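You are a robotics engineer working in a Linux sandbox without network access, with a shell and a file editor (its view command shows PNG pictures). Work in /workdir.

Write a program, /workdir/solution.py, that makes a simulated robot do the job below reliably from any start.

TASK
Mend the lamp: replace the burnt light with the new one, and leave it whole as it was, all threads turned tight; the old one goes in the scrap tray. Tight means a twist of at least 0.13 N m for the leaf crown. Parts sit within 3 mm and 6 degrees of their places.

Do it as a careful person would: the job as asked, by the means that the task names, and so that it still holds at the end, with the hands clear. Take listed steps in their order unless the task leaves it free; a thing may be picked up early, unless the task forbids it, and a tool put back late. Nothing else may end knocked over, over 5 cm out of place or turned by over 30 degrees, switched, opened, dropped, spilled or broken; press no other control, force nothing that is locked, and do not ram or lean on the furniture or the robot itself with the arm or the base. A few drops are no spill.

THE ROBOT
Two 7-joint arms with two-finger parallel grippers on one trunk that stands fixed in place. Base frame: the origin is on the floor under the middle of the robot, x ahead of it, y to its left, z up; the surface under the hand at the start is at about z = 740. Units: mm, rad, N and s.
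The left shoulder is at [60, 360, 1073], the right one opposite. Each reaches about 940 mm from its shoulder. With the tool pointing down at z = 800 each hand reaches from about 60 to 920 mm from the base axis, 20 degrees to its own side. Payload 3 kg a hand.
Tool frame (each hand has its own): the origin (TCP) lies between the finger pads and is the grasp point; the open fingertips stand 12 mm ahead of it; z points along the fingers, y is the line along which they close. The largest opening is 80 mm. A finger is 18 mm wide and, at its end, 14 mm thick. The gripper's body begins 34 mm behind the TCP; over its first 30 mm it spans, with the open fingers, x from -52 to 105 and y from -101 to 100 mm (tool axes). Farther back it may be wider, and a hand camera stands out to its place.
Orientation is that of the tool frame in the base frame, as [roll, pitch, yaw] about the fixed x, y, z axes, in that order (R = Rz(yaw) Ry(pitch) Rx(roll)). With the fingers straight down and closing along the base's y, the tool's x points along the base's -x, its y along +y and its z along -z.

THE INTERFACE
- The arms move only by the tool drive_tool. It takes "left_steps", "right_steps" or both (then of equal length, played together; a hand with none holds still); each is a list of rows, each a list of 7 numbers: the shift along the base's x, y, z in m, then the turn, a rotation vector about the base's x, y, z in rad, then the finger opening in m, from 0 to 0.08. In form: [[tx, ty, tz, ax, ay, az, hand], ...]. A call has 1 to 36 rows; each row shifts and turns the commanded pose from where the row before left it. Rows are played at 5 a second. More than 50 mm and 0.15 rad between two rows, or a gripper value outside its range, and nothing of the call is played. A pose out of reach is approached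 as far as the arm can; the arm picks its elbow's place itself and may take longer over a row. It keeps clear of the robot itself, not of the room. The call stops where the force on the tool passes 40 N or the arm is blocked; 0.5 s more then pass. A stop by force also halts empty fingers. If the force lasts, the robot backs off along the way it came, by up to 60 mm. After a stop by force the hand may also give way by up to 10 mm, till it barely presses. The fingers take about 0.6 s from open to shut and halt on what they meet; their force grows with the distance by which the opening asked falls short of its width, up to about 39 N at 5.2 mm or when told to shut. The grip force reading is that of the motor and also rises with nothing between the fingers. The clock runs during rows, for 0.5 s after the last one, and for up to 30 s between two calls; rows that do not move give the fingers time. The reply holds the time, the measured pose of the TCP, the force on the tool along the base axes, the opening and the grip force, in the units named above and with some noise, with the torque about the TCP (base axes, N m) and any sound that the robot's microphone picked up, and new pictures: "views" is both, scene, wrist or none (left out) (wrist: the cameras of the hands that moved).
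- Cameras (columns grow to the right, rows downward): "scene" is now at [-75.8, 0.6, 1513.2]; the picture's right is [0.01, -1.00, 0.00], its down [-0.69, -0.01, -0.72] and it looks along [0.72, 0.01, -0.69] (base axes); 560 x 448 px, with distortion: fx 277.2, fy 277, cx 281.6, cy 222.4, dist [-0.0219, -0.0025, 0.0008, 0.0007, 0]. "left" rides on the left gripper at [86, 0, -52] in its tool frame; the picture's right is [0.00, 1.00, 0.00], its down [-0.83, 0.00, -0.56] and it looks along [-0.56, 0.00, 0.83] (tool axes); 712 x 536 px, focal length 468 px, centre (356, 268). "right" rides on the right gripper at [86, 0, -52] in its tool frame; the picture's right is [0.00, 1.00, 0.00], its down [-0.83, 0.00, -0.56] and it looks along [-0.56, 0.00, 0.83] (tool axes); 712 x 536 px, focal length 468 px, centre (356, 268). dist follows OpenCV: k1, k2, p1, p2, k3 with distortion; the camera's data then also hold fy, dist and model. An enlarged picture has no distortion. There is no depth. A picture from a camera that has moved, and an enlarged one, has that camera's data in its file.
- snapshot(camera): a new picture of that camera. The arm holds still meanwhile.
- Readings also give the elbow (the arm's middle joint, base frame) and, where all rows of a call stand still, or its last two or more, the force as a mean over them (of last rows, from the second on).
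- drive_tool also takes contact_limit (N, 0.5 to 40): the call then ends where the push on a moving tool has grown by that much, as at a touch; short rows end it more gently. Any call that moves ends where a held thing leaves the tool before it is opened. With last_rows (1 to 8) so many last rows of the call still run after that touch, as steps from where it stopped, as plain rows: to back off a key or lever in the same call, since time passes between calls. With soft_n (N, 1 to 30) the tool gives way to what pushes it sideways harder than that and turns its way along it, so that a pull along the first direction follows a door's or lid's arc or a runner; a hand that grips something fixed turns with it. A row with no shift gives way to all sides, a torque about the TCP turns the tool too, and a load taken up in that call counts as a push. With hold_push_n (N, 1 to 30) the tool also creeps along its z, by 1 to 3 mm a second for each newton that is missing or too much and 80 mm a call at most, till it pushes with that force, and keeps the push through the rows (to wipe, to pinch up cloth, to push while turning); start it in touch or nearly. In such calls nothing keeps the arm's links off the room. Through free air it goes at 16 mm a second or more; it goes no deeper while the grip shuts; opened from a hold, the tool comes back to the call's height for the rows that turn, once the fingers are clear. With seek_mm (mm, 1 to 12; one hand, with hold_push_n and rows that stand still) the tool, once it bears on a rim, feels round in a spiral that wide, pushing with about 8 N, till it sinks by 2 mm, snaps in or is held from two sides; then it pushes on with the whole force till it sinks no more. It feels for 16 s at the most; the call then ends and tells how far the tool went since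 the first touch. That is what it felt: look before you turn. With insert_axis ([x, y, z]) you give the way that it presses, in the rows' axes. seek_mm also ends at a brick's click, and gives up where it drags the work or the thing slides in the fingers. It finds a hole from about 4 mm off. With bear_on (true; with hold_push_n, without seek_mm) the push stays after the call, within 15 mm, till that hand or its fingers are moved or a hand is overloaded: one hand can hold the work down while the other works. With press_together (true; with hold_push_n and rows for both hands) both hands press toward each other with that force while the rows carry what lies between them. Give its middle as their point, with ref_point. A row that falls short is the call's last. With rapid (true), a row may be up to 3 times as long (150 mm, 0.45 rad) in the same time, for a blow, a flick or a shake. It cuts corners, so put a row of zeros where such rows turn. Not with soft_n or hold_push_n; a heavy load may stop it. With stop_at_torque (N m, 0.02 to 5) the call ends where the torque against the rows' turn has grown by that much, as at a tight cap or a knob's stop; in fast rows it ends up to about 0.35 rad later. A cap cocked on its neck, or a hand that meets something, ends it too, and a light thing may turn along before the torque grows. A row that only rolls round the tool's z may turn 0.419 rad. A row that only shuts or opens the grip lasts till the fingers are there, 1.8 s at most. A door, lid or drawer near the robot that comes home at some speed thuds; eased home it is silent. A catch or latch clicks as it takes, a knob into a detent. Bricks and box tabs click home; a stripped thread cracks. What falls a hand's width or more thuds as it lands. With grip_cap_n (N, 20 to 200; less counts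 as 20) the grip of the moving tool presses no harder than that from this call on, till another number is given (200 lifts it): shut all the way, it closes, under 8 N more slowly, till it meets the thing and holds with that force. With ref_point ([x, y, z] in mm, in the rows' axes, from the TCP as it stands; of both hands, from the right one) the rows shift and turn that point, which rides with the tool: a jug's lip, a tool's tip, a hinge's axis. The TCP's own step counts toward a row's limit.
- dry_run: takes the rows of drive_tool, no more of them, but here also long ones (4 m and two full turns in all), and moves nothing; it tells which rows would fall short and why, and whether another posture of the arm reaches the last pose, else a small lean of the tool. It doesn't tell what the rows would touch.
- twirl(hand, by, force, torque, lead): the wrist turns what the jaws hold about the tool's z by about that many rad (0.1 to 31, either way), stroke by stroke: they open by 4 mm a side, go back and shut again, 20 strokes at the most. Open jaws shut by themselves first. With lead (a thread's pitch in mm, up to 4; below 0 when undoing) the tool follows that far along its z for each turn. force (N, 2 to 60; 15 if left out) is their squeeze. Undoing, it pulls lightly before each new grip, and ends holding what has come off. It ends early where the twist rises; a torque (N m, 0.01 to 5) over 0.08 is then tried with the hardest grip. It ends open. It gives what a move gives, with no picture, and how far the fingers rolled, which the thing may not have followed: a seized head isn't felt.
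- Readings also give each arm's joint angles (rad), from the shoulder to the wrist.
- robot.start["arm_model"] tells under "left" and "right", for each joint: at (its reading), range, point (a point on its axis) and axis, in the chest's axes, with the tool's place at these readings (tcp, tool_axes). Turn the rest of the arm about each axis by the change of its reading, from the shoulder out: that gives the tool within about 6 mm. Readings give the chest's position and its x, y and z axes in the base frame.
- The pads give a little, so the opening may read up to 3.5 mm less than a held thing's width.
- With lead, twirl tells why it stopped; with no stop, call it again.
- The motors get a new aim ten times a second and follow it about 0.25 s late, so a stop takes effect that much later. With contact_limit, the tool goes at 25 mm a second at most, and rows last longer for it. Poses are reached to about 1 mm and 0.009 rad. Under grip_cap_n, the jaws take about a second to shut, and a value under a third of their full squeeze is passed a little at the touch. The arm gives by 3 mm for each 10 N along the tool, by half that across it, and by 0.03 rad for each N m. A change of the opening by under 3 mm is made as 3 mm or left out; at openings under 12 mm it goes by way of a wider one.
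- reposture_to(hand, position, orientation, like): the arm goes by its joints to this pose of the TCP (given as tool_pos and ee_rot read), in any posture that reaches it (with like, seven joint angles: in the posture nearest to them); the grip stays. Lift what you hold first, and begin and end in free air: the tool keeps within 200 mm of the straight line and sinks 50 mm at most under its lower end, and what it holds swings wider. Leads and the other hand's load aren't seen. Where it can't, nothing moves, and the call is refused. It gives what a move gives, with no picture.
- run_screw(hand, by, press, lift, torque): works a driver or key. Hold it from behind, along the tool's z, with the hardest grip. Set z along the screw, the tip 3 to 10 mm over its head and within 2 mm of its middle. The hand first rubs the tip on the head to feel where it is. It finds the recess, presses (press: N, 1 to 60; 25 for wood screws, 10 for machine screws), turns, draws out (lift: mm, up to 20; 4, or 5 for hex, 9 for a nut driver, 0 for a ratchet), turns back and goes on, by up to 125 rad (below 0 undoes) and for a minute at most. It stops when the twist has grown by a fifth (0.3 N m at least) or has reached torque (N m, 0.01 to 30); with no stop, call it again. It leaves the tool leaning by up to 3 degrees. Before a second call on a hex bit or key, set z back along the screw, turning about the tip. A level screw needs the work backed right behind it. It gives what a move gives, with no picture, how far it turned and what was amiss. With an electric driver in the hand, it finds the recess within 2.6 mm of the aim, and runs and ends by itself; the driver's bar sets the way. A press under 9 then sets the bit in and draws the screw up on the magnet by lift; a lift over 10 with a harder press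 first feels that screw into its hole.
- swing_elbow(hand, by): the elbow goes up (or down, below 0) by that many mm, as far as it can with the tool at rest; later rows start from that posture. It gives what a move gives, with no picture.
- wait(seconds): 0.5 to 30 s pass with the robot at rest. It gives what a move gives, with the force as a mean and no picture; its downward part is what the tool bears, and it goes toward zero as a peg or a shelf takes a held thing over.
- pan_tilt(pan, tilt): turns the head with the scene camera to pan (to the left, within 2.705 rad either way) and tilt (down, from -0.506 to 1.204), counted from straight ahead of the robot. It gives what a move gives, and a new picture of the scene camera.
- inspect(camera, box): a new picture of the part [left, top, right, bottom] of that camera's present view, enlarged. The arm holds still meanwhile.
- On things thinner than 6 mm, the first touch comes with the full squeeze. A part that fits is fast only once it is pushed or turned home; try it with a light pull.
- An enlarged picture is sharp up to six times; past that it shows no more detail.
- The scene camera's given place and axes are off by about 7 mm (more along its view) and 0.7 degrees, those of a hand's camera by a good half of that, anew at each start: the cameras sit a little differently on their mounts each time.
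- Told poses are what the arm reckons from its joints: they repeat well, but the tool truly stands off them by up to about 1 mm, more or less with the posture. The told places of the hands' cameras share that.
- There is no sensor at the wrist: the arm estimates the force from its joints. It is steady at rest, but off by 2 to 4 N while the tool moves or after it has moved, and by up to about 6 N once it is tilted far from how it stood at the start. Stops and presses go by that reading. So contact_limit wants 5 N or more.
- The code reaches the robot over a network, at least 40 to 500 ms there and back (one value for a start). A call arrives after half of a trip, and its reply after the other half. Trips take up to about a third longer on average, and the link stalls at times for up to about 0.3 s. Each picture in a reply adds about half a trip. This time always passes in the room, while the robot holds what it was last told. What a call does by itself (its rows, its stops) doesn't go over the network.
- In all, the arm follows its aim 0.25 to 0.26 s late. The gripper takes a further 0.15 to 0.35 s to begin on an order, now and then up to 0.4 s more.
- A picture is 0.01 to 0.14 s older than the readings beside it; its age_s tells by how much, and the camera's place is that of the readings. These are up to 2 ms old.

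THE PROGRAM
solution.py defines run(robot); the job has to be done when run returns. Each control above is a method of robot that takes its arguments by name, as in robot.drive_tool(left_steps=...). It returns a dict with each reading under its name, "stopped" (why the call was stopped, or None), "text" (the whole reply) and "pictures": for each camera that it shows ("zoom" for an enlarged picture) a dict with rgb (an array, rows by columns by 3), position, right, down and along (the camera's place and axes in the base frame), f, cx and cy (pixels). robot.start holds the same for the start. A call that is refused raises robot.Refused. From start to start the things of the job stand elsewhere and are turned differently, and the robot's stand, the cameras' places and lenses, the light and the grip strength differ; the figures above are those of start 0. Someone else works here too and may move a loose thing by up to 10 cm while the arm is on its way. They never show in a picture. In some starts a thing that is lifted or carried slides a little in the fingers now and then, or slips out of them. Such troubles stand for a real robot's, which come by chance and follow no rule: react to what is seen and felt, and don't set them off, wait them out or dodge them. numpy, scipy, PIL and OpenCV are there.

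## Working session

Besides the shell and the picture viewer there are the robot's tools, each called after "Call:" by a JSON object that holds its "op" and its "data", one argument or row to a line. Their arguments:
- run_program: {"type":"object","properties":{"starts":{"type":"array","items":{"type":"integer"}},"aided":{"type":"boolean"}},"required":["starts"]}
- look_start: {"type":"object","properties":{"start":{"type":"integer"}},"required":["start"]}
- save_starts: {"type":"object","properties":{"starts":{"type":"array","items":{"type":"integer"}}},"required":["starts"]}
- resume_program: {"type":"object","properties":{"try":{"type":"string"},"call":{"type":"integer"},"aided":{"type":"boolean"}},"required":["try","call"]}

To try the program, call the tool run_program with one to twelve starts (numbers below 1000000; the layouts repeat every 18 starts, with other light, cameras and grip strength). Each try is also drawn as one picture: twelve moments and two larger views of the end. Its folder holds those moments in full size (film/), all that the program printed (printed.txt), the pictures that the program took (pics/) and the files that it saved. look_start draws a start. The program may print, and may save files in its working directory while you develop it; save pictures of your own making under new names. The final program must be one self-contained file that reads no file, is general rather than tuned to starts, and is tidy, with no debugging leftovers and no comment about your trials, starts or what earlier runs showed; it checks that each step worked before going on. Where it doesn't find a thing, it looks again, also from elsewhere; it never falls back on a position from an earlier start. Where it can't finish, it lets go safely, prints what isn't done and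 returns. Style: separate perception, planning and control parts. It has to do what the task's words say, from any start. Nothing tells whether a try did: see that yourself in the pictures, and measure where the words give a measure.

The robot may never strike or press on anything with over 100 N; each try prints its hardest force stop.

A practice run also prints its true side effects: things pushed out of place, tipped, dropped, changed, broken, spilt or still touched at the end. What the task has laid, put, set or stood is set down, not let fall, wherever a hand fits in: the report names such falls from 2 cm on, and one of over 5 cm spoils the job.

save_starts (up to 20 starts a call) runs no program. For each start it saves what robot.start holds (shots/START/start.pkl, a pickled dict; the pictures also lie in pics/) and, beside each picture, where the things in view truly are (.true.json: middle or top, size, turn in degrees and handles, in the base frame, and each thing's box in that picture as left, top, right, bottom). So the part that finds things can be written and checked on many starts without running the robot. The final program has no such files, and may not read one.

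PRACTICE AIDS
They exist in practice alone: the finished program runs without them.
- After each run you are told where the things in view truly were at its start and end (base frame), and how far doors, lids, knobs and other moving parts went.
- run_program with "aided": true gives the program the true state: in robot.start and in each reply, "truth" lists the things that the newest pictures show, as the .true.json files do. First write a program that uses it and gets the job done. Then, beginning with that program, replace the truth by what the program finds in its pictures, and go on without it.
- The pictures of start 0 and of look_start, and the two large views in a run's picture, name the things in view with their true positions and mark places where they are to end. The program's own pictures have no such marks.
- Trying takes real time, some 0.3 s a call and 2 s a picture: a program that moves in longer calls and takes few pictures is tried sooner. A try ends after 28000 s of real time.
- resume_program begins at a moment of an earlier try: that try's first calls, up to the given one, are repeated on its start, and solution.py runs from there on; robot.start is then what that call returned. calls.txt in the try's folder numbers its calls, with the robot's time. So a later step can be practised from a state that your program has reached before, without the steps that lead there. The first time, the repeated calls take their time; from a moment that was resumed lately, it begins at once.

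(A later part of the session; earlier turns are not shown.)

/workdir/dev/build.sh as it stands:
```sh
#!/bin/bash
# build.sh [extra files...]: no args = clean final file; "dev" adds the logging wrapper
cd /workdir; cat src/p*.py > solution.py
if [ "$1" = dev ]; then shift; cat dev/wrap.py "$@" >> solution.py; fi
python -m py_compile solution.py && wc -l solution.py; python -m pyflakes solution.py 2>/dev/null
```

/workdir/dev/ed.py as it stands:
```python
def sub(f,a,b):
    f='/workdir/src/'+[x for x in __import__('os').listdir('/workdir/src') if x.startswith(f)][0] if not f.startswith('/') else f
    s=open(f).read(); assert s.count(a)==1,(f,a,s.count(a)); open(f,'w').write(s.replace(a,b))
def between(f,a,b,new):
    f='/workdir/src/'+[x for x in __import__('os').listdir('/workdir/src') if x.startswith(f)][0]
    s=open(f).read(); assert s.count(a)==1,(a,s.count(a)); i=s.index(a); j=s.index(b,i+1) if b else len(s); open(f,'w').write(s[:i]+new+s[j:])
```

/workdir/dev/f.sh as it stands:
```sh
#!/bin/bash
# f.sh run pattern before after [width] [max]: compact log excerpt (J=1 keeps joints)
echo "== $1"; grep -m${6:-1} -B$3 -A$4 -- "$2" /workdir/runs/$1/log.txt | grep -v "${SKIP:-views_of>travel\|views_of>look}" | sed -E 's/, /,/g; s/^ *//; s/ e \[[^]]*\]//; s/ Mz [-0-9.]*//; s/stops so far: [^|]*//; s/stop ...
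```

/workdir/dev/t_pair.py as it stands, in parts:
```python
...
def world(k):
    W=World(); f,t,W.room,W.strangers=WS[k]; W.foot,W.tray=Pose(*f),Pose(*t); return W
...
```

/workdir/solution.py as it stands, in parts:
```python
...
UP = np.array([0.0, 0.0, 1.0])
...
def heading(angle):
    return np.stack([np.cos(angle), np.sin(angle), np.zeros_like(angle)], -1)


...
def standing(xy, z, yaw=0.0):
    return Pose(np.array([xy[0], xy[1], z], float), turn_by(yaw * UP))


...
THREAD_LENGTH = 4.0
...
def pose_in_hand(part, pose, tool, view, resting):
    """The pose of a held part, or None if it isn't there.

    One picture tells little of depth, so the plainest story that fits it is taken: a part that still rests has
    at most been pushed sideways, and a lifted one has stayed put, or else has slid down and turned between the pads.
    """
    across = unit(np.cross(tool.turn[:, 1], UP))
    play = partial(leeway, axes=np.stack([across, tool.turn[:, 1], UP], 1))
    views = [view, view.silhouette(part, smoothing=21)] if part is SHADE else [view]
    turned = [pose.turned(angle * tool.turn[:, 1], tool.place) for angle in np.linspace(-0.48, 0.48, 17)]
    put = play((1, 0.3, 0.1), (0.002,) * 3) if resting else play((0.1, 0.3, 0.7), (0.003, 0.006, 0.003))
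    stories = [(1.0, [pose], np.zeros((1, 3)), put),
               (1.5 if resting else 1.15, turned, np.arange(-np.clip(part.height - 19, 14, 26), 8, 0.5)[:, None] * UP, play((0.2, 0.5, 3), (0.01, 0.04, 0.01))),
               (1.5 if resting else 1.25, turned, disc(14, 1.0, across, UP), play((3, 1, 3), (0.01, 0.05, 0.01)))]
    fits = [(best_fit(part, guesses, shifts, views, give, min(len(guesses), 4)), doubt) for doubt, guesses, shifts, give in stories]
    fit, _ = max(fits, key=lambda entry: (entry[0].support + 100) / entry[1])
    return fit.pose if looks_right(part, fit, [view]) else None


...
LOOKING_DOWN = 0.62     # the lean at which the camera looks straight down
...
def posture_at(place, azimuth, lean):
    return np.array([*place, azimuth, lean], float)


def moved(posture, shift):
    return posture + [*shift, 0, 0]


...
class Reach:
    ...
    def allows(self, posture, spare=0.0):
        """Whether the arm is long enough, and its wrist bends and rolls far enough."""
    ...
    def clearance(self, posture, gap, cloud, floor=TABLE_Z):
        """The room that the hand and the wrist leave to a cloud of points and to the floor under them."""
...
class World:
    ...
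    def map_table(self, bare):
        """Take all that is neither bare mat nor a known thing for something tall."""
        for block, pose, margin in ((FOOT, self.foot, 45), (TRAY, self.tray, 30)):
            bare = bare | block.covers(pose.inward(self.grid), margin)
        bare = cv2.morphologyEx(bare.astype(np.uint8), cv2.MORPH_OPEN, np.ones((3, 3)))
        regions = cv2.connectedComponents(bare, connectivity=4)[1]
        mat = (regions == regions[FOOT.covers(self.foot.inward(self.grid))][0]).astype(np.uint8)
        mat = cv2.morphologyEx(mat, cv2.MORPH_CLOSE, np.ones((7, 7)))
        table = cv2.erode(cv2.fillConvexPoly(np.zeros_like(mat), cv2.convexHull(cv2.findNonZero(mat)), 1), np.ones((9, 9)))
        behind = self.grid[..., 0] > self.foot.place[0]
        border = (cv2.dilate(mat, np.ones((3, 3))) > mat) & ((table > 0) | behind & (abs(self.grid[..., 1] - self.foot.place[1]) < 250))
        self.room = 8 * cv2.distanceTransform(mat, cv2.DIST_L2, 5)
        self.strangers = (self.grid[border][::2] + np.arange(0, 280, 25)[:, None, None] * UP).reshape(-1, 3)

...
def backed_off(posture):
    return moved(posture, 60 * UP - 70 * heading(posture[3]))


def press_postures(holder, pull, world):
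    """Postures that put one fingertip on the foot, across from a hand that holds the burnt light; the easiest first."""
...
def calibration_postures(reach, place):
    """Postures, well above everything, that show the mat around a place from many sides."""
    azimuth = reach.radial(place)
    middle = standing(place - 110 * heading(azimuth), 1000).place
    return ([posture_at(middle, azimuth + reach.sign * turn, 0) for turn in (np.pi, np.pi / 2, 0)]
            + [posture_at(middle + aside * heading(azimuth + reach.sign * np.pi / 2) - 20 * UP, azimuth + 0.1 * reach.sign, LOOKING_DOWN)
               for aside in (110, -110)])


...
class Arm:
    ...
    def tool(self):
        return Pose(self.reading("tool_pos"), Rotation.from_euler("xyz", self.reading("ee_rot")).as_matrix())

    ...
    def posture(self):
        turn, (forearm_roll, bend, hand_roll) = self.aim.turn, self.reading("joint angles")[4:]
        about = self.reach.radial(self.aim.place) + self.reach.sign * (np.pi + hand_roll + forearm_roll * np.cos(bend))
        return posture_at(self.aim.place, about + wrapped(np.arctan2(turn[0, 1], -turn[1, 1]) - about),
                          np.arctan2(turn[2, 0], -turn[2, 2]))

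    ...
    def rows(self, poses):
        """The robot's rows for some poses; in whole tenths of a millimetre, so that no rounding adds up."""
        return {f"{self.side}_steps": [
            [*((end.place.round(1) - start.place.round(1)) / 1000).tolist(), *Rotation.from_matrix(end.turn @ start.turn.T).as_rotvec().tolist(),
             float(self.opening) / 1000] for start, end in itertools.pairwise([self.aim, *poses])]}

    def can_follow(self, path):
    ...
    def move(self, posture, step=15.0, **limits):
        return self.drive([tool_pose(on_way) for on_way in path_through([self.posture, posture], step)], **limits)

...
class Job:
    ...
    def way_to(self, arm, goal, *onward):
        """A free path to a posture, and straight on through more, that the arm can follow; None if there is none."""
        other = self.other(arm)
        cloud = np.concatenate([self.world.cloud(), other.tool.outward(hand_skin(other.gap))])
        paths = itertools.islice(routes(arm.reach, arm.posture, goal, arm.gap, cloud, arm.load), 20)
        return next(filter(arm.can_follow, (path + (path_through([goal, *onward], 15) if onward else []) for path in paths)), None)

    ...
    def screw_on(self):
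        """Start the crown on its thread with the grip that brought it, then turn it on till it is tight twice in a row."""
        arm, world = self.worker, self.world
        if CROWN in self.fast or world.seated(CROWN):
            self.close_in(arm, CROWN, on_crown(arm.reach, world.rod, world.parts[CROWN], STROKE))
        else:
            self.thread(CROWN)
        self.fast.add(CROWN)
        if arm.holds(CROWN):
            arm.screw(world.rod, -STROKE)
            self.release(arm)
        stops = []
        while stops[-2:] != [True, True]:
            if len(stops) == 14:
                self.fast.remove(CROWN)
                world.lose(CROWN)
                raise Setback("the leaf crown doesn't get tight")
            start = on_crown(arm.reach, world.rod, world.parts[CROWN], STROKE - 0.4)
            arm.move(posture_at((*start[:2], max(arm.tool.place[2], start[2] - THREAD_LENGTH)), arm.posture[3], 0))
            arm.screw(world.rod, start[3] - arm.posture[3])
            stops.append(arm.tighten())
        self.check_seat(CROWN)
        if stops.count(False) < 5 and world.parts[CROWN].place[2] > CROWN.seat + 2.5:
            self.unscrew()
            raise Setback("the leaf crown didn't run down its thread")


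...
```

Call:
{"op": "run_program", "data": {
  "starts": [235,236,237,238,239,240,241,242,243,244,245,246]
}}

```text
start 235: the program ran to its end; ended at 670 s after 372 calls; force stops 0; side effects: none; picture: runs/035_start235/film.png
truly, at the start (base frame, mm): citrine shade middle [635.0, 10.0, 804.0], turned -90.0 degrees; brass collar middle [635.0, 10.0, 842.0], turned -90.0 degrees; new light middle [669.0, -133.0, 748.0], turned 95.0 degrees; leaf crown middle [635.0, 10.0, 871.0], turned -90.0 degrees; scrap tray top [625.0, -240.0, 744.0], turned -90.0 degrees; marble lamp foot middle [635.0, 10.0, 800.0], turned -90.0 degrees; scrap tray middle [625.0, -240.0, 751.0], turned -90.0 degrees
truly, at the end (base frame, mm): citrine shade middle [635.0, 10.0, 804.0], turned -88.0 degrees; brass collar middle [634.0, 10.0, 842.0], turned -88.0 degrees; leaf crown middle [635.0, 10.0, 871.0], turned 22.0 degrees; burnt light middle [622.0, -241.0, 752.0], turned -77.0 degrees; scrap tray top [625.0, -241.0, 744.0], turned -90.0 degrees
316 new light isn't where it was; 351 SLID light 0.6; 480 SLID collar 0.6; 664 done: the lamp is mended;

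start 236: the program ran to its end; ended at 687 s after 427 calls; force stops 0; side effects: none; picture: runs/035_start236/film.png
truly, at the start (base frame, mm): citrine shade middle [685.0, 110.0, 804.0], turned -90.0 degrees; brass collar middle [685.0, 110.0, 842.0], turned -90.0 degrees; new light middle [752.0, -86.0, 748.0], turned 58.0 degrees; leaf crown middle [685.0, 110.0, 871.0], turned -90.0 degrees; scrap tray top [644.0, -128.0, 744.0], turned 126.0 degrees; marble lamp foot middle [685.0, 110.0, 800.0], turned -90.0 degrees; scrap tray middle [644.0, -128.0, 751.0], turned 126.0 degrees
truly, at the end (base frame, mm): citrine shade middle [685.0, 111.0, 804.0], turned -89.0 degrees; brass collar middle [685.0, 110.0, 842.0], turned -90.0 degrees; leaf crown middle [685.0, 110.0, 871.0], turned 7.0 degrees; burnt light middle [644.0, -128.0, 752.0], turned 7.0 degrees; scrap tray top [644.0, -129.0, 744.0], turned 126.0 degrees
113 leaf crown slipped out of the hand; 440 SLID diffuser 0.6; 511 SLID collar 0.5; 682 done: the lamp is mended;

start 237: the program ran to its end; ended at 749 s after 409 calls; force stops 0; side effects: none; picture: runs/035_start237/film.png
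truly, at the start (base frame, mm): citrine shade middle [785.0, 10.0, 804.0], turned -90.0 degrees; brass collar middle [785.0, 10.0, 842.0], turned -90.0 degrees; new light middle [649.0, -52.0, 748.0], turned 151.0 degrees; leaf crown middle [785.0, 10.0, 871.0], turned -90.0 degrees; scrap tray top [761.0, -230.0, 744.0], turned -56.0 degrees; scrap tray middle [761.0, -230.0, 751.0], turned -56.0 degrees; marble lamp foot middle [785.0, 10.0, 800.0], turned -90.0 degrees
truly, at the end (base frame, mm): citrine shade middle [785.0, 10.0, 804.0], turned -91.0 degrees; brass collar middle [784.0, 10.0, 842.0], turned -90.0 degrees; leaf crown middle [785.0, 10.0, 871.0], turned -39.0 degrees; burnt light middle [762.0, -231.0, 752.0], turned -14.0 degrees; scrap tray top [761.0, -230.0, 744.0], turned -56.0 degrees
481 SLID diffuser 0.3; 600 SLID crown 0.7; 743 done: the lamp is mended;

start 238: the program ran to its end; ended at 700 s after 424 calls; force stops 0; side effects: none; picture: runs/035_start238/film.png
truly, at the start (base frame, mm): citrine shade middle [785.0, 160.0, 804.0], turned -90.0 degrees; brass collar middle [785.0, 160.0, 842.0], turned -90.0 degrees; new light middle [645.0, 48.0, 748.0], turned 108.0 degrees; leaf crown middle [785.0, 160.0, 871.0], turned -90.0 degrees; scrap tray top [775.0, -90.0, 744.0], turned -90.0 degrees; marble lamp foot middle [785.0, 160.0, 800.0], turned -90.0 degrees
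truly, at the end (base frame, mm): citrine shade middle [785.0, 159.0, 804.0], turned -92.0 degrees; brass collar middle [785.0, 160.0, 842.0], turned -92.0 degrees; leaf crown middle [785.0, 160.0, 871.0], turned 21.0 degrees; burnt light middle [775.0, -90.0, 752.0], turned -17.0 degrees; scrap tray top [775.0, -91.0, 744.0], turned -90.0 degrees
418 SLID shade 11.2; 521 SLID collar 0.3; 695 done: the lamp is mended;

start 239: the program ran to its end; ended at 636 s after 407 calls; force stops 0; side effects: none; picture: runs/035_start239/film.png
truly, at the start (base frame, mm): citrine shade middle [735.0, 110.0, 804.0], turned -90.0 degrees; brass collar middle [735.0, 110.0, 842.0], turned -90.0 degrees; new light middle [754.0, -18.0, 748.0], turned 24.0 degrees; leaf crown middle [735.0, 110.0, 871.0], turned -90.0 degrees; scrap tray top [725.0, -140.0, 744.0], turned -90.0 degrees; scrap tray middle [725.0, -140.0, 751.0], turned -90.0 degrees; marble lamp foot middle [735.0, 110.0, 800.0], turned -90.0 degrees
truly, at the end (base frame, mm): citrine shade middle [735.0, 110.0, 804.0], turned -92.0 degrees; brass collar middle [736.0, 109.0, 842.0], turned -91.0 degrees; leaf crown middle [735.0, 110.0, 871.0], turned 19.0 degrees; burnt light middle [725.0, -139.0, 752.0], turned 14.0 degrees; scrap tray top [725.0, -140.0, 744.0], turned -90.0 degrees
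418 SLID shade 1.3; 488 SLID crown 0.7; 631 done: the lamp is mended;

start 240: the program ran to its end; ended at 641 s after 378 calls; force stops 0; side effects: none; picture: runs/035_start240/film.png
truly, at the start (base frame, mm): citrine shade middle [635.0, 160.0, 804.0], turned -90.0 degrees; brass collar middle [635.0, 160.0, 842.0], turned -90.0 degrees; new light middle [523.0, 114.0, 748.0], turned 66.0 degrees; leaf crown middle [635.0, 160.0, 871.0], turned -90.0 degrees; scrap tray top [519.0, -16.0, 744.0], turned -107.0 degrees; scrap tray middle [519.0, -16.0, 751.0], turned -107.0 degrees; marble lamp foot middle [635.0, 160.0, 800.0], turned -90.0 degrees
truly, at the end (base frame, mm): citrine shade middle [635.0, 160.0, 804.0], turned -92.0 degrees; brass collar middle [635.0, 160.0, 842.0], turned -92.0 degrees; leaf crown middle [635.0, 160.0, 871.0], turned 14.0 degrees; burnt light middle [520.0, -16.0, 752.0], turned 13.0 degrees; scrap tray top [519.0, -16.0, 744.0], turned -107.0 degrees
341 SLID light 0.6; 421 SLID shade 1.9; 636 done: the lamp is mended;

start 241: the program ran to its end; ended at 664 s after 398 calls; force stops 0; side effects: none; picture: runs/035_start241/film.png
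truly, at the start (base frame, mm): citrine shade middle [685.0, 10.0, 804.0], turned -90.0 degrees; brass collar middle [685.0, 10.0, 842.0], turned -90.0 degrees; new light middle [596.0, 124.0, 748.0], turned -78.0 degrees; leaf crown middle [685.0, 10.0, 871.0], turned -90.0 degrees; scrap tray top [675.0, -240.0, 744.0], turned -90.0 degrees; scrap tray middle [675.0, -240.0, 751.0], turned -90.0 degrees; marble lamp foot middle [685.0, 10.0, 800.0], turned -90.0 degrees
truly, at the end (base frame, mm): citrine shade middle [685.0, 8.0, 804.0], turned -90.0 degrees; brass collar middle [685.0, 9.0, 842.0], turned -89.0 degrees; leaf crown middle [685.0, 10.0, 871.0], turned 16.0 degrees; burnt light middle [677.0, -250.0, 752.0], turned -81.0 degrees; scrap tray top [675.0, -240.0, 744.0], turned -90.0 degrees
312 new light isn't where it was; 369 SLID light 0.7; 452 SLID shade 1.9; 658 done: the lamp is mended;

start 242: the program ran to its end; ended at 583 s after 349 calls; force stops 0; side effects: none; picture: runs/035_start242/film.png
truly, at the start (base frame, mm): citrine shade middle [635.0, 160.0, 804.0], turned -90.0 degrees; brass collar middle [635.0, 160.0, 842.0], turned -90.0 degrees; new light middle [675.0, 40.0, 748.0], turned -130.0 degrees; leaf crown middle [635.0, 160.0, 871.0], turned -90.0 degrees; scrap tray top [598.0, -68.0, 744.0], turned 178.0 degrees; scrap tray middle [598.0, -68.0, 751.0], turned 178.0 degrees; marble lamp foot middle [635.0, 160.0, 800.0], turned -90.0 degrees
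truly, at the end (base frame, mm): citrine shade middle [636.0, 160.0, 804.0], turned -91.0 degrees; brass collar middle [635.0, 160.0, 842.0], turned -91.0 degrees; leaf crown middle [635.0, 160.0, 871.0], turned 16.0 degrees; burnt light middle [597.0, -66.0, 752.0], turned 91.0 degrees; scrap tray top [598.0, -68.0, 744.0], turned 178.0 degrees
345 SLID diffuser 0.3; 412 SLID collar 0.9; 578 done: the lamp is mended;

start 243: the program ran to its end; ended at 609 s after 359 calls; force stops 0; side effects: none; picture: runs/035_start243/film.png
truly, at the start (base frame, mm): citrine shade middle [735.0, 110.0, 804.0], turned -90.0 degrees; brass collar middle [735.0, 110.0, 842.0], turned -90.0 degrees; new light middle [821.0, 6.0, 748.0], turned -62.0 degrees; leaf crown middle [735.0, 110.0, 871.0], turned -90.0 degrees; scrap tray top [704.0, -53.0, 744.0], turned -88.0 degrees; scrap tray middle [704.0, -53.0, 751.0], turned -88.0 degrees; marble lamp foot middle [735.0, 110.0, 800.0], turned -90.0 degrees
truly, at the end (base frame, mm): citrine shade middle [736.0, 111.0, 804.0], turned -90.0 degrees; brass collar middle [735.0, 110.0, 842.0], turned -90.0 degrees; leaf crown middle [735.0, 110.0, 871.0], turned 15.0 degrees; burnt light middle [704.0, -53.0, 752.0], turned -21.0 degrees; scrap tray top [704.0, -53.0, 744.0], turned -88.0 degrees
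392 SLID shade 1.8; 468 SLID crown 0.5; 604 done: the lamp is mended;

start 244: the program ran to its end; ended at 669 s after 357 calls; force stops 0; side effects: none; picture: runs/035_start244/film.png
truly, at the start (base frame, mm): citrine shade middle [785.0, 160.0, 804.0], turned -90.0 degrees; brass collar middle [785.0, 160.0, 842.0], turned -90.0 degrees; new light middle [835.0, 42.0, 748.0], turned -44.0 degrees; leaf crown middle [785.0, 160.0, 871.0], turned -90.0 degrees; scrap tray top [676.0, -25.0, 744.0], turned -130.0 degrees; scrap tray middle [676.0, -25.0, 751.0], turned -130.0 degrees; marble lamp foot middle [785.0, 160.0, 800.0], turned -90.0 degrees
truly, at the end (base frame, mm): citrine shade middle [785.0, 161.0, 804.0], turned -90.0 degrees; brass collar middle [784.0, 160.0, 842.0], turned -91.0 degrees; leaf crown middle [785.0, 160.0, 871.0], turned 20.0 degrees; burnt light middle [676.0, -24.0, 752.0], turned -26.0 degrees; scrap tray top [676.0, -25.0, 744.0], turned -130.0 degrees
443 SLID shade 1.9; 481 SLID collar 2.5; 664 done: the lamp is mended;

start 245: the program ran to its end; ended at 751 s after 409 calls; force stops 0; side effects: none; picture: runs/035_start245/film.png
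truly, at the start (base frame, mm): citrine shade middle [785.0, 10.0, 804.0], turned -90.0 degrees; brass collar middle [785.0, 10.0, 842.0], turned -90.0 degrees; new light middle [654.0, -220.0, 748.0], turned -146.0 degrees; leaf crown middle [785.0, 10.0, 871.0], turned -90.0 degrees; scrap tray top [807.0, -127.0, 744.0], turned -109.0 degrees; marble lamp foot middle [785.0, 10.0, 800.0], turned -90.0 degrees; scrap tray middle [807.0, -127.0, 751.0], turned -109.0 degrees
truly, at the end (base frame, mm): citrine shade middle [785.0, 10.0, 804.0], turned -90.0 degrees; brass collar middle [785.0, 10.0, 842.0], turned -90.0 degrees; leaf crown middle [785.0, 10.0, 871.0], turned 21.0 degrees; burnt light middle [808.0, -127.0, 752.0], turned -39.0 degrees; scrap tray top [807.0, -127.0, 744.0], turned -109.0 degrees
430 SLID light 0.9; 480 SLID diffuser 0.5; 745 done: the lamp is mended;

start 246: the program ran to its end; ended at 672 s after 358 calls; force stops 0; side effects: none; picture: runs/035_start246/film.png
truly, at the start (base frame, mm): citrine shade middle [735.0, 60.0, 804.0], turned -90.0 degrees; brass collar middle [735.0, 60.0, 842.0], turned -90.0 degrees; new light middle [714.0, -68.0, 748.0], turned -120.0 degrees; leaf crown middle [735.0, 60.0, 871.0], turned -90.0 degrees; scrap tray top [669.0, -157.0, 744.0], turned -1.0 degrees; scrap tray middle [669.0, -157.0, 751.0], turned -1.0 degrees
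truly, at the end (base frame, mm): citrine shade middle [734.0, 59.0, 804.0], turned -90.0 degrees; brass collar middle [735.0, 59.0, 842.0], turned -91.0 degrees; leaf crown middle [735.0, 60.0, 871.0], turned -44.0 degrees; burnt light middle [669.0, -156.0, 752.0], turned -27.0 degrees; scrap tray top [669.0, -158.0, 744.0], turned -1.0 degrees
350 SLID light 0.6; 522 SLID crown 0.4; 666 done: the lamp is mended;
```

```bash
cd /workdir; for s in 237 246 239; do dev/f.sh 035_start$s 'SLID crown' 8 48 260 | grep -v "tighten>\|screw_on \[" | cut -c1-250; done
```

```text
== 035_start237
SEE pose_in_hand leaf crown [657.2,116.1,740.2] tilt 0.5 ag [0.44] 0.1s
#355 587 l thread>lift [657.0,116.5,802.1] -0.39 0.01 F [0.1,1.0,-0.8] g 26.5 
#357 596 l hover_over_rod>travel [783.3,10.2,923.6] -2.14 0.007 F [1.0,0.7,0.0] g 26.5 
#358 597 l hover_over_rod>travel [784.2,10.4,895.3] -2.14 0.005 F [-0.7,0.7,-0.9] g 26.5 
#359 599 l hover_over_rod>feel [784.1,10.2,875.8] -2.14 0.005 F [1.0,-0.4,0.0] g 26.5 row 5: TOUCHQ [0.489,1.232,-0.115,0.595,0.119,1.326,1.419] [351.8,216.1,1100.0]
#360 600 l hover_over_rod>feel [784.9,10.6,870.4] -2.14 0.007 F [3.9,-0.9,-0.1] g 26.5 
#361 PIC 62 screw_on>thread>hover_over_rod>look_in_hand>look
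SEE pose_in_hand leaf crown [784.7,10.4,853.5] tilt 0.4 ag [0.7] 0.2s
PRINT SLID crown 0.7
SEE sight_foot lamp foot [784.6,10.6,740.0] tilt 0.0 ag [] 0.1s
#362 602 l screw_on>thread [784.3,10.3,873.9] -2.14 0.005 F [0.3,0.6,1.0] g 26.5 
#363 604 l thread>feel [784.3,10.4,870.7] -2.14 0.005 F [-0.2,1.6,1.4] g 26.5 row 4: TOUCHQ [0.489,1.236,-0.115,0.604,0.119,1.312,1.419] [351.9,216.0,1100.1]
#364 605 l thread>feel [784.6,10.2,870.7] -2.14 0.005 F [0.8,0.8,1.3] g 26.5 row 3: TOUCHQ [0.489,1.243,-0.115,0.59,0.117,1.319,1.419] [351.8,216.0,1097.0]
#365 609 l screw_on>screw [783.8,10.2,870.0] -0.45 0.012 F [0.7,0.0,0.3] g 26.5 
#366 610 l release>ease [783.8,10.2,870.0] -0.45 0.011 F [0.1,0.9,-0.4] g 26.5 
#367 611 l release>set_opening [783.8,10.2,870.0] -0.45 0.011 F [0.2,0.9,-0.4] g 43.5 
#369 615 l screw_on>screw [784.3,10.8,869.8] -2.54 0.009 F [0.6,0.8,-0.4] g 43.5 
#370 624 l screw_on>tighten [783.3,10.1,870.5] 0.54 -0.009 F [1.1,0.3,0.0] g 41.5 fingers rolled: 3.194 | strokes: 2
#371 625 l screw_on>tighten [784.4,9.2,870.4] 0.54 0.0 F [-1.3,0.1,1.2] g 41.5 
#373 628 l screw_on>screw [784.8,9.0,870.7] -2.53 0.002 F [0.5,0.1,1.3] g 41.5 
#374 637 l screw_on>tighten [783.6,9.9,873.0] 0.55 0.002 F [0.5,0.3,0.5] g 41.1 fingers rolled: 3.194 | strokes: 2
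#375 638 l screw_on>tighten [783.6,9.9,873.0] 0.55 0.002 F [0.2,0.3,0.3] g 41.1 
#377 642 l screw_on>screw [784.2,9.0,873.7] -2.53 -0.002 F [1.3,1.5,0.4] g 41.1 
#378 650 l screw_on>tighten [786.2,10.4,873.7] 0.55 0.007 F [-1.1,0.7,1.1] g 41.1 fingers rolled: 3.194 | strokes: 2
#379 651 l screw_on>tighten [784.2,10.3,873.2] 0.55 -0.0 F [1.6,0.9,1.1] g 41.1 
#381 655 l screw_on>screw [784.2,10.1,873.1] -2.53 0.002 F [0.0,-0.3,1.1] g 41.1 
#382 663 l screw_on>tighten [784.2,10.2,874.2] 0.55 0.005 F [-0.1,0.5,-0.7] g 41.8 fingers rolled: 3.194 | strokes: 2
#383 664 l screw_on>tighten [784.0,10.1,874.0] 0.56 -0.004 F [0.3,2.0,2.0] g 41.8 
#385 668 l screw_on>screw [784.4,11.0,873.8] -2.53 -0.002 F [-0.2,0.5,0.4] g 41.8 
#386 676 l screw_on>tighten [785.6,9.8,874.5] 0.55 -0.002 F [0.8,1.7,-0.4] g 42.2 fingers rolled: 3.194 | strokes: 2
#387 677 l screw_on>tighten [785.6,9.8,874.4] 0.55 -0.002 F [0.7,1.8,-0.4] g 42.2 
#389 681 l screw_on>screw [784.7,10.3,873.6] -2.53 0.002 F [-0.7,0.8,-0.5] g 42.2 
#390 689 l screw_on>tighten [783.6,10.1,874.2] 0.55 0.0 F [0.6,1.5,-0.2] g 42.2 fingers rolled: 3.194 | strokes: 2
#391 690 l screw_on>tighten [784.4,9.9,874.1] 0.55 0.0 F [0.1,0.1,1.2] g 42.2 
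#393 694 l screw_on>screw [784.6,9.5,874.5] -2.53 -0.002 F [0.5,0.7,0.4] g 42.2 
#394 710 l screw_on>tighten [784.5,9.7,874.0] 1.91 -0.002 F [0.7,0.1,-0.4] g 42.5 fingers rolled: 2.391 | strokes: 3 | stopped: the twist at the wrist rose to the torque asked for
#395 711 l screw_on>tighten [784.5,9.6,874.0] 1.91 -0.002 F [0.8,0.2,-0.4] g 42.5 
#397 714 l screw_on>screw [785.0,9.3,874.4] -2.54 0.0 F [0.8,0.5,0.3] g 42.5 
#398 726 l screw_on>tighten [784.8,9.5,873.9] -2.67 0.0 F [1.4,1.2,0.8] g 42.2 fingers rolled: 0.017 | strokes: 2 | stopped: the twist at the wrist rose to the torque asked for
#399 727 l screw_on>tighten [784.8,9.5,873.9] -2.67 0.0 F [1.4,1.3,0.8] g 42.2 
#400 729 l check_seat>feel [784.7,10.2,914.9] -2.67 0.0 F [1.3,0.9,0.1] g 42.2 
SEE sight_foot lamp foot [785.3,9.5,740.0] tilt 0.0 ag [] 0.1s
SEE find_on_rod leaf crown [785.2,10.1,850.5] tilt 0.1 ag [0.76] 0.0s
SEE find_tray scrap tray [761.0,-230.0,740.0] tilt 0.0 ag [] 0.3s
== 035_start246
SEE pose_in_hand leaf crown [585.3,140.5,740.4] tilt 0.3 ag [0.33] 0.2s
#305 509 l thread>lift [585.0,140.4,801.3] -0.41 -0.005 F [-2.7,0.3,-0.9] g 26.6 
#307 517 l hover_over_rod>travel [736.0,60.2,949.4] -2.11 -0.003 F [-2.3,0.9,0.2] g 26.6 
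#308 518 l hover_over_rod>travel [735.8,60.6,894.3] -2.11 -0.003 F [0.1,1.6,-0.5] g 26.6 
#309 520 l hover_over_rod>feel [735.9,60.4,870.2] -2.11 -0.003 F [0.0,-0.1,2.5] g 26.6 row 5: TOUCHQ [0.497,0.826,-0.11,1.353,0.094,0.963,1.407] [317.0,230.1,1227.0]
#310 522 l hover_over_rod>feel [735.9,60.4,870.2] -2.11 -0.003 F [0.0,-0.2,2.3] g 26.6 
#311 PIC 52 screw_on>thread>hover_over_rod>look_in_hand>look
SEE pose_in_hand leaf crown [735.4,59.8,853.1] tilt 0.8 ag [0.58] 0.2s
PRINT SLID crown 0.4
SEE sight_foot lamp foot [735.3,60.1,740.0] tilt 0.0 ag [] 0.1s
#312 524 l screw_on>thread [736.6,60.6,872.6] -2.11 -0.003 F [-1.5,0.3,-0.9] g 26.6 
#313 525 l thread>feel [736.4,60.6,870.5] -2.11 -0.003 F [-1.2,-0.1,-0.2] g 26.3 row 4: TOUCHQ [0.497,0.827,-0.11,1.351,0.094,0.963,1.405] [317.2,229.9,1226.8]
#314 526 l thread>feel [736.4,60.6,870.5] -2.11 -0.003 F [-0.5,-0.3,0.0] g 26.3 row 3: TOUCHQ [0.497,0.827,-0.11,1.351,0.094,0.963,1.405] [317.2,229.9,1226.8]
#315 530 l screw_on>screw [734.6,60.5,869.6] -0.42 -0.005 F [-4.4,1.5,0.2] g 26.3 
#316 531 l release>ease [734.7,60.5,869.6] -0.42 -0.005 F [-4.3,1.5,0.2] g 26.3 
#317 533 l release>set_opening [734.7,60.5,869.6] -0.42 -0.005 F [0.0,0.8,0.2] g 44.3 
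#319 537 l screw_on>screw [735.9,60.0,869.6] -2.51 -0.006 F [-0.5,0.5,1.4] g 44.3 
#320 546 l screw_on>tighten [735.0,59.7,868.9] 0.57 0.005 F [-0.6,0.3,1.5] g 41.4 fingers rolled: 3.194 | strokes: 2
#321 547 l screw_on>tighten [736.3,60.0,868.9] 0.57 -0.002 F [-1.3,0.9,2.1] g 41.4 
#323 551 l screw_on>screw [735.9,60.2,868.8] -2.49 -0.0 F [-0.5,0.6,1.8] g 41.4 
#324 560 l screw_on>tighten [735.3,59.8,868.3] 0.58 -0.002 F [-0.5,0.7,1.5] g 40.7 fingers rolled: 3.194 | strokes: 2
#325 560 l screw_on>tighten [735.3,59.8,868.3] 0.58 -0.002 F [-0.5,0.7,1.5] g 40.7 
#327 564 l screw_on>screw [735.8,60.3,868.6] -2.49 -0.0 F [-1.0,0.8,1.7] g 40.7 
#328 573 l screw_on>tighten [735.6,59.9,868.1] 0.58 0.0 F [-1.4,1.1,1.5] g 41.0 fingers rolled: 3.194 | strokes: 2
#329 574 l screw_on>tighten [735.6,59.9,868.1] 0.58 0.0 F [-1.4,1.1,1.5] g 41.0 
#331 578 l screw_on>screw [735.4,59.5,867.6] -2.49 0.005 F [0.0,1.3,0.9] g 41.0 
#332 586 l screw_on>tighten [735.8,59.9,867.7] 0.58 -0.002 F [-0.6,2.2,0.1] g 41.4 fingers rolled: 3.194 | strokes: 2
#333 587 l screw_on>tighten [735.8,59.9,867.7] 0.58 -0.002 F [-0.5,2.2,0.1] g 41.4 
#335 591 l screw_on>screw [735.1,59.8,867.9] -2.49 0.0 F [-0.6,0.5,2.0] g 41.4 
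#336 600 l screw_on>tighten [735.3,60.3,866.7] 0.58 0.002 F [-1.9,1.4,1.4] g 41.8 fingers rolled: 3.194 | strokes: 2
#337 601 l screw_on>tighten [736.1,59.9,868.2] 0.58 -0.004 F [-1.5,0.1,0.9] g 41.8 
#339 604 l screw_on>screw [735.6,60.3,868.6] -2.49 -0.002 F [-0.4,0.6,0.6] g 41.8 
#340 614 l screw_on>tighten [734.9,59.4,868.1] 0.58 0.002 F [-0.7,0.6,1.1] g 41.8 fingers rolled: 3.194 | strokes: 2
#341 614 l screw_on>tighten [734.8,60.3,868.0] 0.58 0.002 F [-0.5,0.4,2.0] g 41.8 
#343 618 l screw_on>screw [735.4,59.7,867.8] -2.49 0.002 F [-1.4,1.3,1.3] g 41.8 
#344 635 l screw_on>tighten [735.1,59.7,867.5] 1.95 -0.002 F [-0.9,-1.5,1.9] g 41.8 fingers rolled: 2.391 | strokes: 3 | stopped: the twist at the wrist rose to the torque asked for
#345 636 l screw_on>tighten [735.1,59.7,867.4] 1.95 -0.002 F [-1.0,-1.4,1.9] g 41.8 
#347 638 l screw_on>screw [735.7,59.3,867.4] -2.5 -0.004 F [-0.7,2.0,0.3] g 41.8 
#348 651 l screw_on>tighten [735.4,60.1,867.2] -2.62 -0.005 F [-1.1,0.2,0.6] g 40.0 fingers rolled: 0.035 | strokes: 2 | stopped: the twist at the wrist rose to the torque asked for
#349 652 l screw_on>tighten [735.4,60.1,867.3] -2.62 -0.005 F [-1.0,0.2,0.6] g 40.0 
#350 655 l check_seat>feel [735.4,60.0,915.2] -2.62 -0.005 F [-0.5,0.7,-0.1] g 40.0 
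SEE sight_foot lamp foot [735.0,59.3,740.0] tilt 0.0 ag [] 0.1s
SEE find_on_rod leaf crown [735.1,59.8,849.9] tilt 0.1 ag [0.78] 0.0s
SEE find_tray scrap tray [669.3,-157.7,740.0] tilt 0.0 ag [] 0.3s
SEE find_again burnt light [669.0,-156.1,743.7] tilt 0.1 ag [0.87] 0.1s
== 035_start239
#343 475 l thread>lift [585.9,188.9,801.5] -0.34 0.003 F [-1.4,3.0,-1.3] g 26.5 
#345 483 l hover_over_rod>travel [678.7,128.3,894.5] -2.07 0.002 F [0.7,1.5,0.5] g 26.2 
#346 484 l hover_over_rod>travel [734.5,107.8,894.5] -2.07 0.002 F [-1.4,1.7,0.5] g 26.2 
#347 486 l hover_over_rod>feel [734.6,107.9,875.4] -2.07 0.002 F [-1.1,1.2,0.7] g 26.2 row 5: TOUCHQ [0.44,0.757,-0.105,1.457,0.091,0.937,1.386] [314.0,249.8,1246.1]
#348 487 l hover_over_rod>feel [734.8,107.9,875.3] -2.07 0.002 F [-1.5,0.7,1.4] g 26.2 row 2: TOUCHQ [0.438,0.757,-0.105,1.457,0.091,0.937,1.386] [314.0,249.8,1246.1]
#349 488 l thread>hover_over_rod [734.3,108.0,884.6] -2.07 0.002 F [-1.4,1.5,-0.3] g 26.2 
#350 PIC 58 screw_on>thread>hover_over_rod>look_in_hand>look
SEE pose_in_hand leaf crown [734.0,109.2,868.2] tilt 0.5 ag [0.65] 0.2s
PRINT SLID crown 0.7
SEE sight_foot lamp foot [734.8,109.5,740.0] tilt 0.0 ag [] 0.1s
#351 489 l screw_on>thread [734.5,107.5,880.6] -2.07 0.002 F [-2.2,0.0,0.3] g 26.2 
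#352 491 l thread>feel [734.5,107.6,875.6] -2.07 0.002 F [-3.7,-0.2,1.9] g 26.2 row 4: TOUCHQ [0.44,0.757,-0.105,1.457,0.091,0.937,1.386] [314.0,250.1,1246.3]
#353 492 l thread>feel [734.5,107.6,875.6] -2.07 0.002 F [-3.3,-0.5,1.5] g 26.2 row 3: TOUCHQ [0.44,0.757,-0.105,1.457,0.091,0.937,1.386] [314.0,250.1,1246.3]
#354 PIC 59 screw_on>thread>look_in_hand>look
SEE pose_in_hand leaf crown [734.3,108.7,858.8] tilt 0.5 ag [0.6] 0.2s
#355 493 l screw_on>thread [734.3,107.3,878.4] -2.07 0.002 F [-2.2,0.4,-0.4] g 26.2 
#356 494 l screw_on>thread [734.3,107.3,878.4] -2.07 0.002 F [-2.3,0.3,-0.3] g 26.2 
#357 495 l thread>feel [734.7,107.4,875.5] -2.07 0.002 F [-1.4,1.5,-0.2] g 26.2 row 4: TOUCHQ [0.44,0.757,-0.105,1.457,0.091,0.937,1.386] [313.8,250.1,1246.0]
#358 496 l thread>feel [734.7,107.4,875.5] -2.07 0.002 F [-1.3,1.8,0.3] g 26.2 row 3: TOUCHQ [0.44,0.757,-0.105,1.457,0.091,0.937,1.386] [313.8,250.1,1246.0]
#359 PIC 60 screw_on>thread>look_in_hand>look
SEE pose_in_hand leaf crown [734.3,108.5,858.9] tilt 0.6 ag [0.6] 0.2s
#360 498 l screw_on>thread [734.5,107.3,878.5] -2.07 0.002 F [-0.3,1.4,-0.8] g 26.2 
#361 498 l screw_on>thread [735.6,108.7,878.1] -2.07 0.002 F [-1.9,1.3,-1.1] g 26.2 
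#362 500 l thread>feel [735.5,109.1,869.2] -2.07 0.003 F [-1.0,1.1,-0.1] g 26.2 row 5: TOUCHQ [0.436,0.766,-0.105,1.459,0.094,0.925,1.382] [316.0,250.0,1244.1]
#363 501 l thread>feel [735.5,109.1,869.2] -2.07 0.003 F [-1.2,1.6,0.3] g 26.2 row 2: TOUCHQ [0.436,0.766,-0.105,1.459,0.094,0.925,1.382] [316.0,250.0,1244.1]
#364 504 l screw_on>screw [734.4,109.1,868.7] -0.38 0.0 F [-0.8,0.9,0.3] g 26.2 
#365 505 l release>ease [734.4,109.1,868.7] -0.38 0.0 F [-1.4,0.0,0.2] g 26.2 
#366 506 l release>set_opening [734.5,109.3,868.7] -0.38 0.004 F [-2.1,1.9,-0.2] g 44.3 
#368 510 l screw_on>screw [735.0,108.1,868.7] -2.45 0.0 F [-2.5,0.9,0.3] g 44.3 
#369 519 l screw_on>tighten [734.6,109.5,868.1] 0.62 -0.005 F [-0.5,0.5,-0.8] g 40.9 fingers rolled: 3.194 | strokes: 2
#370 520 l screw_on>tighten [733.3,107.9,868.3] 0.62 0.003 F [-1.1,1.3,-0.5] g 40.9 
#372 523 l screw_on>screw [733.9,107.8,868.6] -2.43 0.005 F [-0.4,1.2,0.5] g 40.9 
#373 532 l screw_on>tighten [734.9,109.4,868.3] 0.64 -0.002 F [-1.0,0.1,1.8] g 40.9 fingers rolled: 3.194 | strokes: 2
#374 533 l screw_on>tighten [734.4,108.0,868.0] 0.64 -0.002 F [-1.0,0.5,-1.0] g 40.9 
#376 536 l screw_on>screw [734.5,108.3,867.8] -2.44 -0.004 F [-1.9,0.9,-0.6] g 40.9 
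#377 544 l screw_on>tighten [735.2,109.3,867.1] 0.64 0.002 F [-2.7,1.2,0.4] g 41.2 fingers rolled: 3.194 | strokes: 2
#378 545 l screw_on>tighten [734.0,108.3,867.4] 0.64 0.002 F [-3.4,0.7,0.3] g 41.2 
#380 548 l screw_on>screw [734.4,108.3,867.5] -2.43 -0.002 F [-0.7,1.2,0.2] g 41.2 
#381 557 l screw_on>tighten [735.0,109.2,867.2] 0.65 0.002 F [-1.8,0.3,-0.9] g 41.6 fingers rolled: 3.194 | strokes: 2
#382 558 l screw_on>tighten [734.1,107.5,867.2] 0.65 -0.003 F [-1.4,1.5,1.2] g 41.6 
#384 561 l screw_on>screw [734.0,107.7,867.3] -2.43 0.0 F [-1.5,1.7,0.0] g 41.6 
#385 570 l screw_on>tighten [735.6,109.8,866.8] 0.64 0.002 F [-0.1,0.4,-0.3] g 41.8 fingers rolled: 3.194 | strokes: 2
#386 571 l screw_on>tighten [734.6,108.0,866.9] 0.64 0.002 F [-1.3,2.2,0.5] g 41.8 
#388 574 l screw_on>screw [734.2,107.9,866.9] -2.43 0.0 F [-1.2,0.6,-0.4] g 41.8 
#389 583 l screw_on>tighten [735.6,110.3,866.5] 0.65 0.002 F [-1.2,0.2,0.1] g 41.8 fingers rolled: 3.194 | strokes: 2
#390 584 l screw_on>tighten [734.6,107.7,866.9] 0.65 0.002 F [0.1,1.0,0.0] g 41.8 
#392 587 l screw_on>screw [734.5,106.7,867.9] -2.43 -0.004 F [-2.2,1.6,0.8] g 41.8 
#393 602 l screw_on>tighten [734.0,109.4,865.9] 3.06 -0.002 F [-0.7,0.3,0.4] g 41.8 fingers rolled: 1.536 | strokes: 3 | stopped: the twist at the wrist rose to the torque asked for
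#394 603 l screw_on>tighten [734.8,107.9,866.1] 3.06 -0.002 F [-0.5,-0.5,1.1] g 41.8 
```

```bash
cd /workdir/dev; python - <<'E'
from ed import *
sub('p7','''            arm.move(posture_at((*start[:2], max(arm.tool.place[2], start[2] - THREAD_LENGTH)), arm.posture[3], 0))
''','''            height = np.clip(arm.tool.place[2], start[2] - THREAD_LENGTH, start[2])
            arm.move(posture_at((*start[:2], height), arm.posture[3], 0))
''')
E
cd ..; dev/build.sh; awk 'length>132{print FILENAME":"FNR": "length": "$0}' src/*.py; grep -n "open(\|pickle\|truth\|print(" solution.py
```

```text
1970 solution.py
src/p4_find.py:68: 160:                (1.5 if resting else 1.15, turned, np.arange(-np.clip(part.height - 19, 14, 26), 8, 0.5)[:, None] * UP, play((0.2, 0.5, 3), (0.01, 0.04, 0.01))),
src/p5_plan.py:222: 136:         border = (cv2.dilate(mat, np.ones((3, 3))) > mat) & ((table > 0) | behind & (abs(self.grid[..., 1] - self.foot.place[1]) < 250))
src/p5_plan.py:359: 144:         if (reach.allows(posture) and reach.allows(moved(posture, 50 * UP), -4) and reach.clearance(posture, round(2 * part.radius), beside) > 1
src/p5_plan.py:436: 134:     rooms = [room - 50, np.linalg.norm(spots - world.foot.place, axis=1) - 100, np.linalg.norm(spots - world.tray.place, axis=1) - 70]
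src/p5_plan.py:465: 134:         if (holder.allows(press, 12) and holder.allows(backed_off(press), 6) and holder.clearance(moved(press, 5 * UP), 80, cloud) > 3
src/p5_plan.py:478: 143:             options += [(cost + turn ** 2 + 3 * lean, pull, press) for cost, press in itertools.islice(press_postures(holder, pull, world), 1)]
src/p5_plan.py:506: 137:             + [posture_at(middle + aside * heading(azimuth + reach.sign * np.pi / 2) - 20 * UP, azimuth + 0.1 * reach.sign, LOOKING_DOWN)
src/p6_arm.py:98: 145:             [*((end.place.round(1) - start.place.round(1)) / 1000).tolist(), *Rotation.from_matrix(end.turn @ start.turn.T).as_rotvec().tolist(),
src/p7_job.py:289: 144:             ways = (self.way_to(helper, backed_off(press), moved(press, 8 * UP)) for _, press in press_postures(helper.reach, pull, self.world))
1474:                print(f"setback: {setback}")
1966:        print("not done:", "; ".join(name for name, _ in steps))
1968:        print("done: the lamp is mended")
```

```bash
cd /workdir/dev; python - <<'E'
from ed import *
sub('p4','''    stories = [(1.0, [pose], np.zeros((1, 3)), put),
               (1.5 if resting else 1.15, turned, np.arange(-np.clip(part.height - 19, 14, 26), 8, 0.5)[:, None] * UP, play((0.2, 0.5, 3), (0.01, 0.04, 0.01))),
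''','''    slides = np.arange(-np.clip(part.height - 19, 14, 26), 8, 0.5)[:, None] * UP
    stories = [(1.0, [pose], np.zeros((1, 3)), put),
               (1.5 if resting else 1.15, turned, slides, play((0.2, 0.5, 3), (0.01, 0.04, 0.01))),
''')
sub('p5','''        behind = self.grid[..., 0] > self.foot.place[0]
        border = (cv2.dilate(mat, np.ones((3, 3))) > mat) & ((table > 0) | behind & (abs(self.grid[..., 1] - self.foot.place[1]) < 250))
''','''        behind = (self.grid[..., 0] > self.foot.place[0]) & (abs(self.grid[..., 1] - self.foot.place[1]) < 250)
        border = (cv2.dilate(mat, np.ones((3, 3))) > mat) & ((table > 0) | behind)
''')
sub('p5','''reach.allows(moved(posture, 50 * UP), -4) and reach.clearance(posture, round(2 * part.radius), beside) > 1
''','''reach.allows(moved(posture, 50 * UP), -4)
                and reach.clearance(posture, round(2 * part.radius), beside) > 1
''')
sub('p5','''    rooms = [room - 50, np.linalg.norm(spots - world.foot.place, axis=1) - 100, np.linalg.norm(spots - world.tray.place, axis=1) - 70]
''','''    rooms = [room - 50, np.linalg.norm(spots - world.foot.place, axis=1) - 100,
             np.linalg.norm(spots - world.tray.place, axis=1) - 70]
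''')
sub('p5','''holder.allows(backed_off(press), 6) and holder.clearance(moved(press, 5 * UP), 80, cloud) > 3
''','''holder.allows(backed_off(press), 6)
                and holder.clearance(moved(press, 5 * UP), 80, cloud) > 3
''')
sub('p5','''            options += [(cost + turn ** 2 + 3 * lean, pull, press) for cost, press in itertools.islice(press_postures(holder, pull, world), 1)]
''','''            presses = itertools.islice(press_postures(holder, pull, world), 1)
            options += [(cost + turn ** 2 + 3 * lean, pull, press) for cost, press in presses]
''')
sub('p5','''    middle = standing(place - 110 * heading(azimuth), 1000).place
''','''    middle, outward = standing(place - 110 * heading(azimuth), 1000).place, heading(azimuth + reach.sign * np.pi / 2)
''')
sub('p5','''            + [posture_at(middle + aside * heading(azimuth + reach.sign * np.pi / 2) - 20 * UP, azimuth + 0.1 * reach.sign, LOOKING_DOWN)
               for aside in (110, -110)])''','''            + [posture_at(middle + aside * outward - 20 * UP, azimuth + 0.1 * reach.sign, LOOKING_DOWN) for aside in (110, -110)])''')
sub('p6','''        return {f"{self.side}_steps": [
            [*((end.place.round(1) - start.place.round(1)) / 1000).tolist(), *Rotation.from_matrix(end.turn @ start.turn.T).as_rotvec().tolist(),
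             float(self.opening) / 1000] for start, end in itertools.pairwise([self.aim, *poses])]}
''','''        return {f"{self.side}_steps": [[*((end.place.round(1) - start.place.round(1)) / 1000).tolist(),
                                        *Rotation.from_matrix(end.turn @ start.turn.T).as_rotvec().tolist(),
                                        float(self.opening) / 1000] for start, end in itertools.pairwise([self.aim, *poses])]}
''')
sub('p7','''            ways = (self.way_to(helper, backed_off(press), moved(press, 8 * UP)) for _, press in press_postures(helper.reach, pull, self.world))
''','''            presses = press_postures(helper.reach, pull, self.world)
            ways = (self.way_to(helper, backed_off(press), moved(press, 8 * UP)) for _, press in presses)
''')
E
cd ..; dev/build.sh; awk 'length>132' solution.py | wc -l; grep -n "#" solution.py | grep -v "# ====\|# -----" | cut -c1-170; rm -rf backup/src_036; cp -r src backup/src_036; md5sum solution.py
```

```text
1975 solution.py
0
88:# The things
95:    outline: tuple      # corners of the outer wall, from the bottom up
96:    bore: tuple         # corners of the inner wall
97:    rims: tuple         # the circles that show as edges in a picture
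98:    smooth: tuple       # the (low, high) stretch of the outer wall whose sides show as clean edges
99:    tint: tuple = ()    # its colours, as ranges of red / green, blue / green and green
100:    seat: float = FOOT_TOP      # the height of its underside in the whole lamp
147:        seen = np.diff(np.floor(np.cumsum(apparent)), prepend=0) > 0      # evenly spaced as the eye sees them
204:CLEAT_PLACES = [standing(58 * heading(way), 0, way) for way in np.arange(4) * np.pi / 2]      # in the foot's frame
205:STACK = (DIFFUSER, SHADE, COLLAR, CROWN)        # what goes on the rod after the light, in that order
213:# Perception
216:FINGERS_ROW = 380       # the hand's own fingers show below this row of its camera's picture
217:FINGERTIPS = np.array([[8.0, -45.0, 10.4], [8.0, 45.0, 10.4]])      # on their edges, in the open hand's frame
241:        self.known = {}         # round things, with their poses, that may hide others
242:        self.rough = False      # whether it shows no more than a silhouette
416:    rough = solve(np.zeros(9), args=(None,)).x      # the mount, then the mat's height and slope
424:    support: float      # grows with the length of edge that the pictures bear out
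425:    agreement: float    # the share of its edges that they bear out
649:    least *= 0.72 if part is CROWN else 1       # its outline is ragged, but nothing else is green
722:# Planning
723:#
724:# A posture is (x, y, z, azimuth, lean). The fingers close along a level line and point down, leaning
725:# toward the azimuth; the hand's camera is on that side too.
731:    tips: float         # height of the fingertips over its underside
733:    hole: float = 0.0   # height of its closest fit over its underside
738:CLEAR_Z = 915.0         # with the TCP this high, the fingers are above the whole lamp
739:FREE_Z = 1020.0         # with the TCP this high, the hand may stray from its path
740:LOOKING_DOWN = 0.62     # the lean at which the camera looks straight down
741:STROKE = 4.6            # how far the wrist turns the crown with one grip
742:SLIDE = 15.0            # the extra room under a carried part, which may slide down in the fingers
869:        self.parts = {}         # the poses of the parts that are at rest
870:        self.missing = {}       # about where those are that have to be looked for
872:        self.room = np.zeros(self.grid.shape[:2])       # distance to the mat's edge or to a strange thing
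1232:# Control
1235:TOUCH = 6.0             # the growth in force that counts as a touch
1236:HOLD_DOWN = 24.0        # how hard the foot is held down against the pull on the light
1237:HARDEST_PUSH = 31.0     # the most that a push fit is pushed or pulled
1238:TIGHT_TORQUE = 0.35     # N m; well over what is needed, as the arm feels a twist only roughly
1282:        self.load = None            # the part that it holds, with its pose in the tool's frame
1283:        self.lost = None            # the part that has slipped out of it, and where
1284:        self.misses = []            # the grips that it has tried since the last one that held
1452:        self.fast = {BURNT_LIGHT, CROWN}        # the parts that can't just be lifted off
1453:        self.fallen = set()                     # the parts that fell, and haven't been taken up since
1454:        self.reserved = []                      # postures that no part may be parked in the way of
1455:        self.pulls = itertools.count()          # each pull on the burnt light is tried from another side
1607:        least = 0.45 if world.room_at(place) > 30 else 0.58     # what borders the mat may pass for a part
1737:            with suppress(Setback):     # the jolt of the light coming free may stop an arm
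30366ab77d7163738a6955f4b66bb841  solution.py
```

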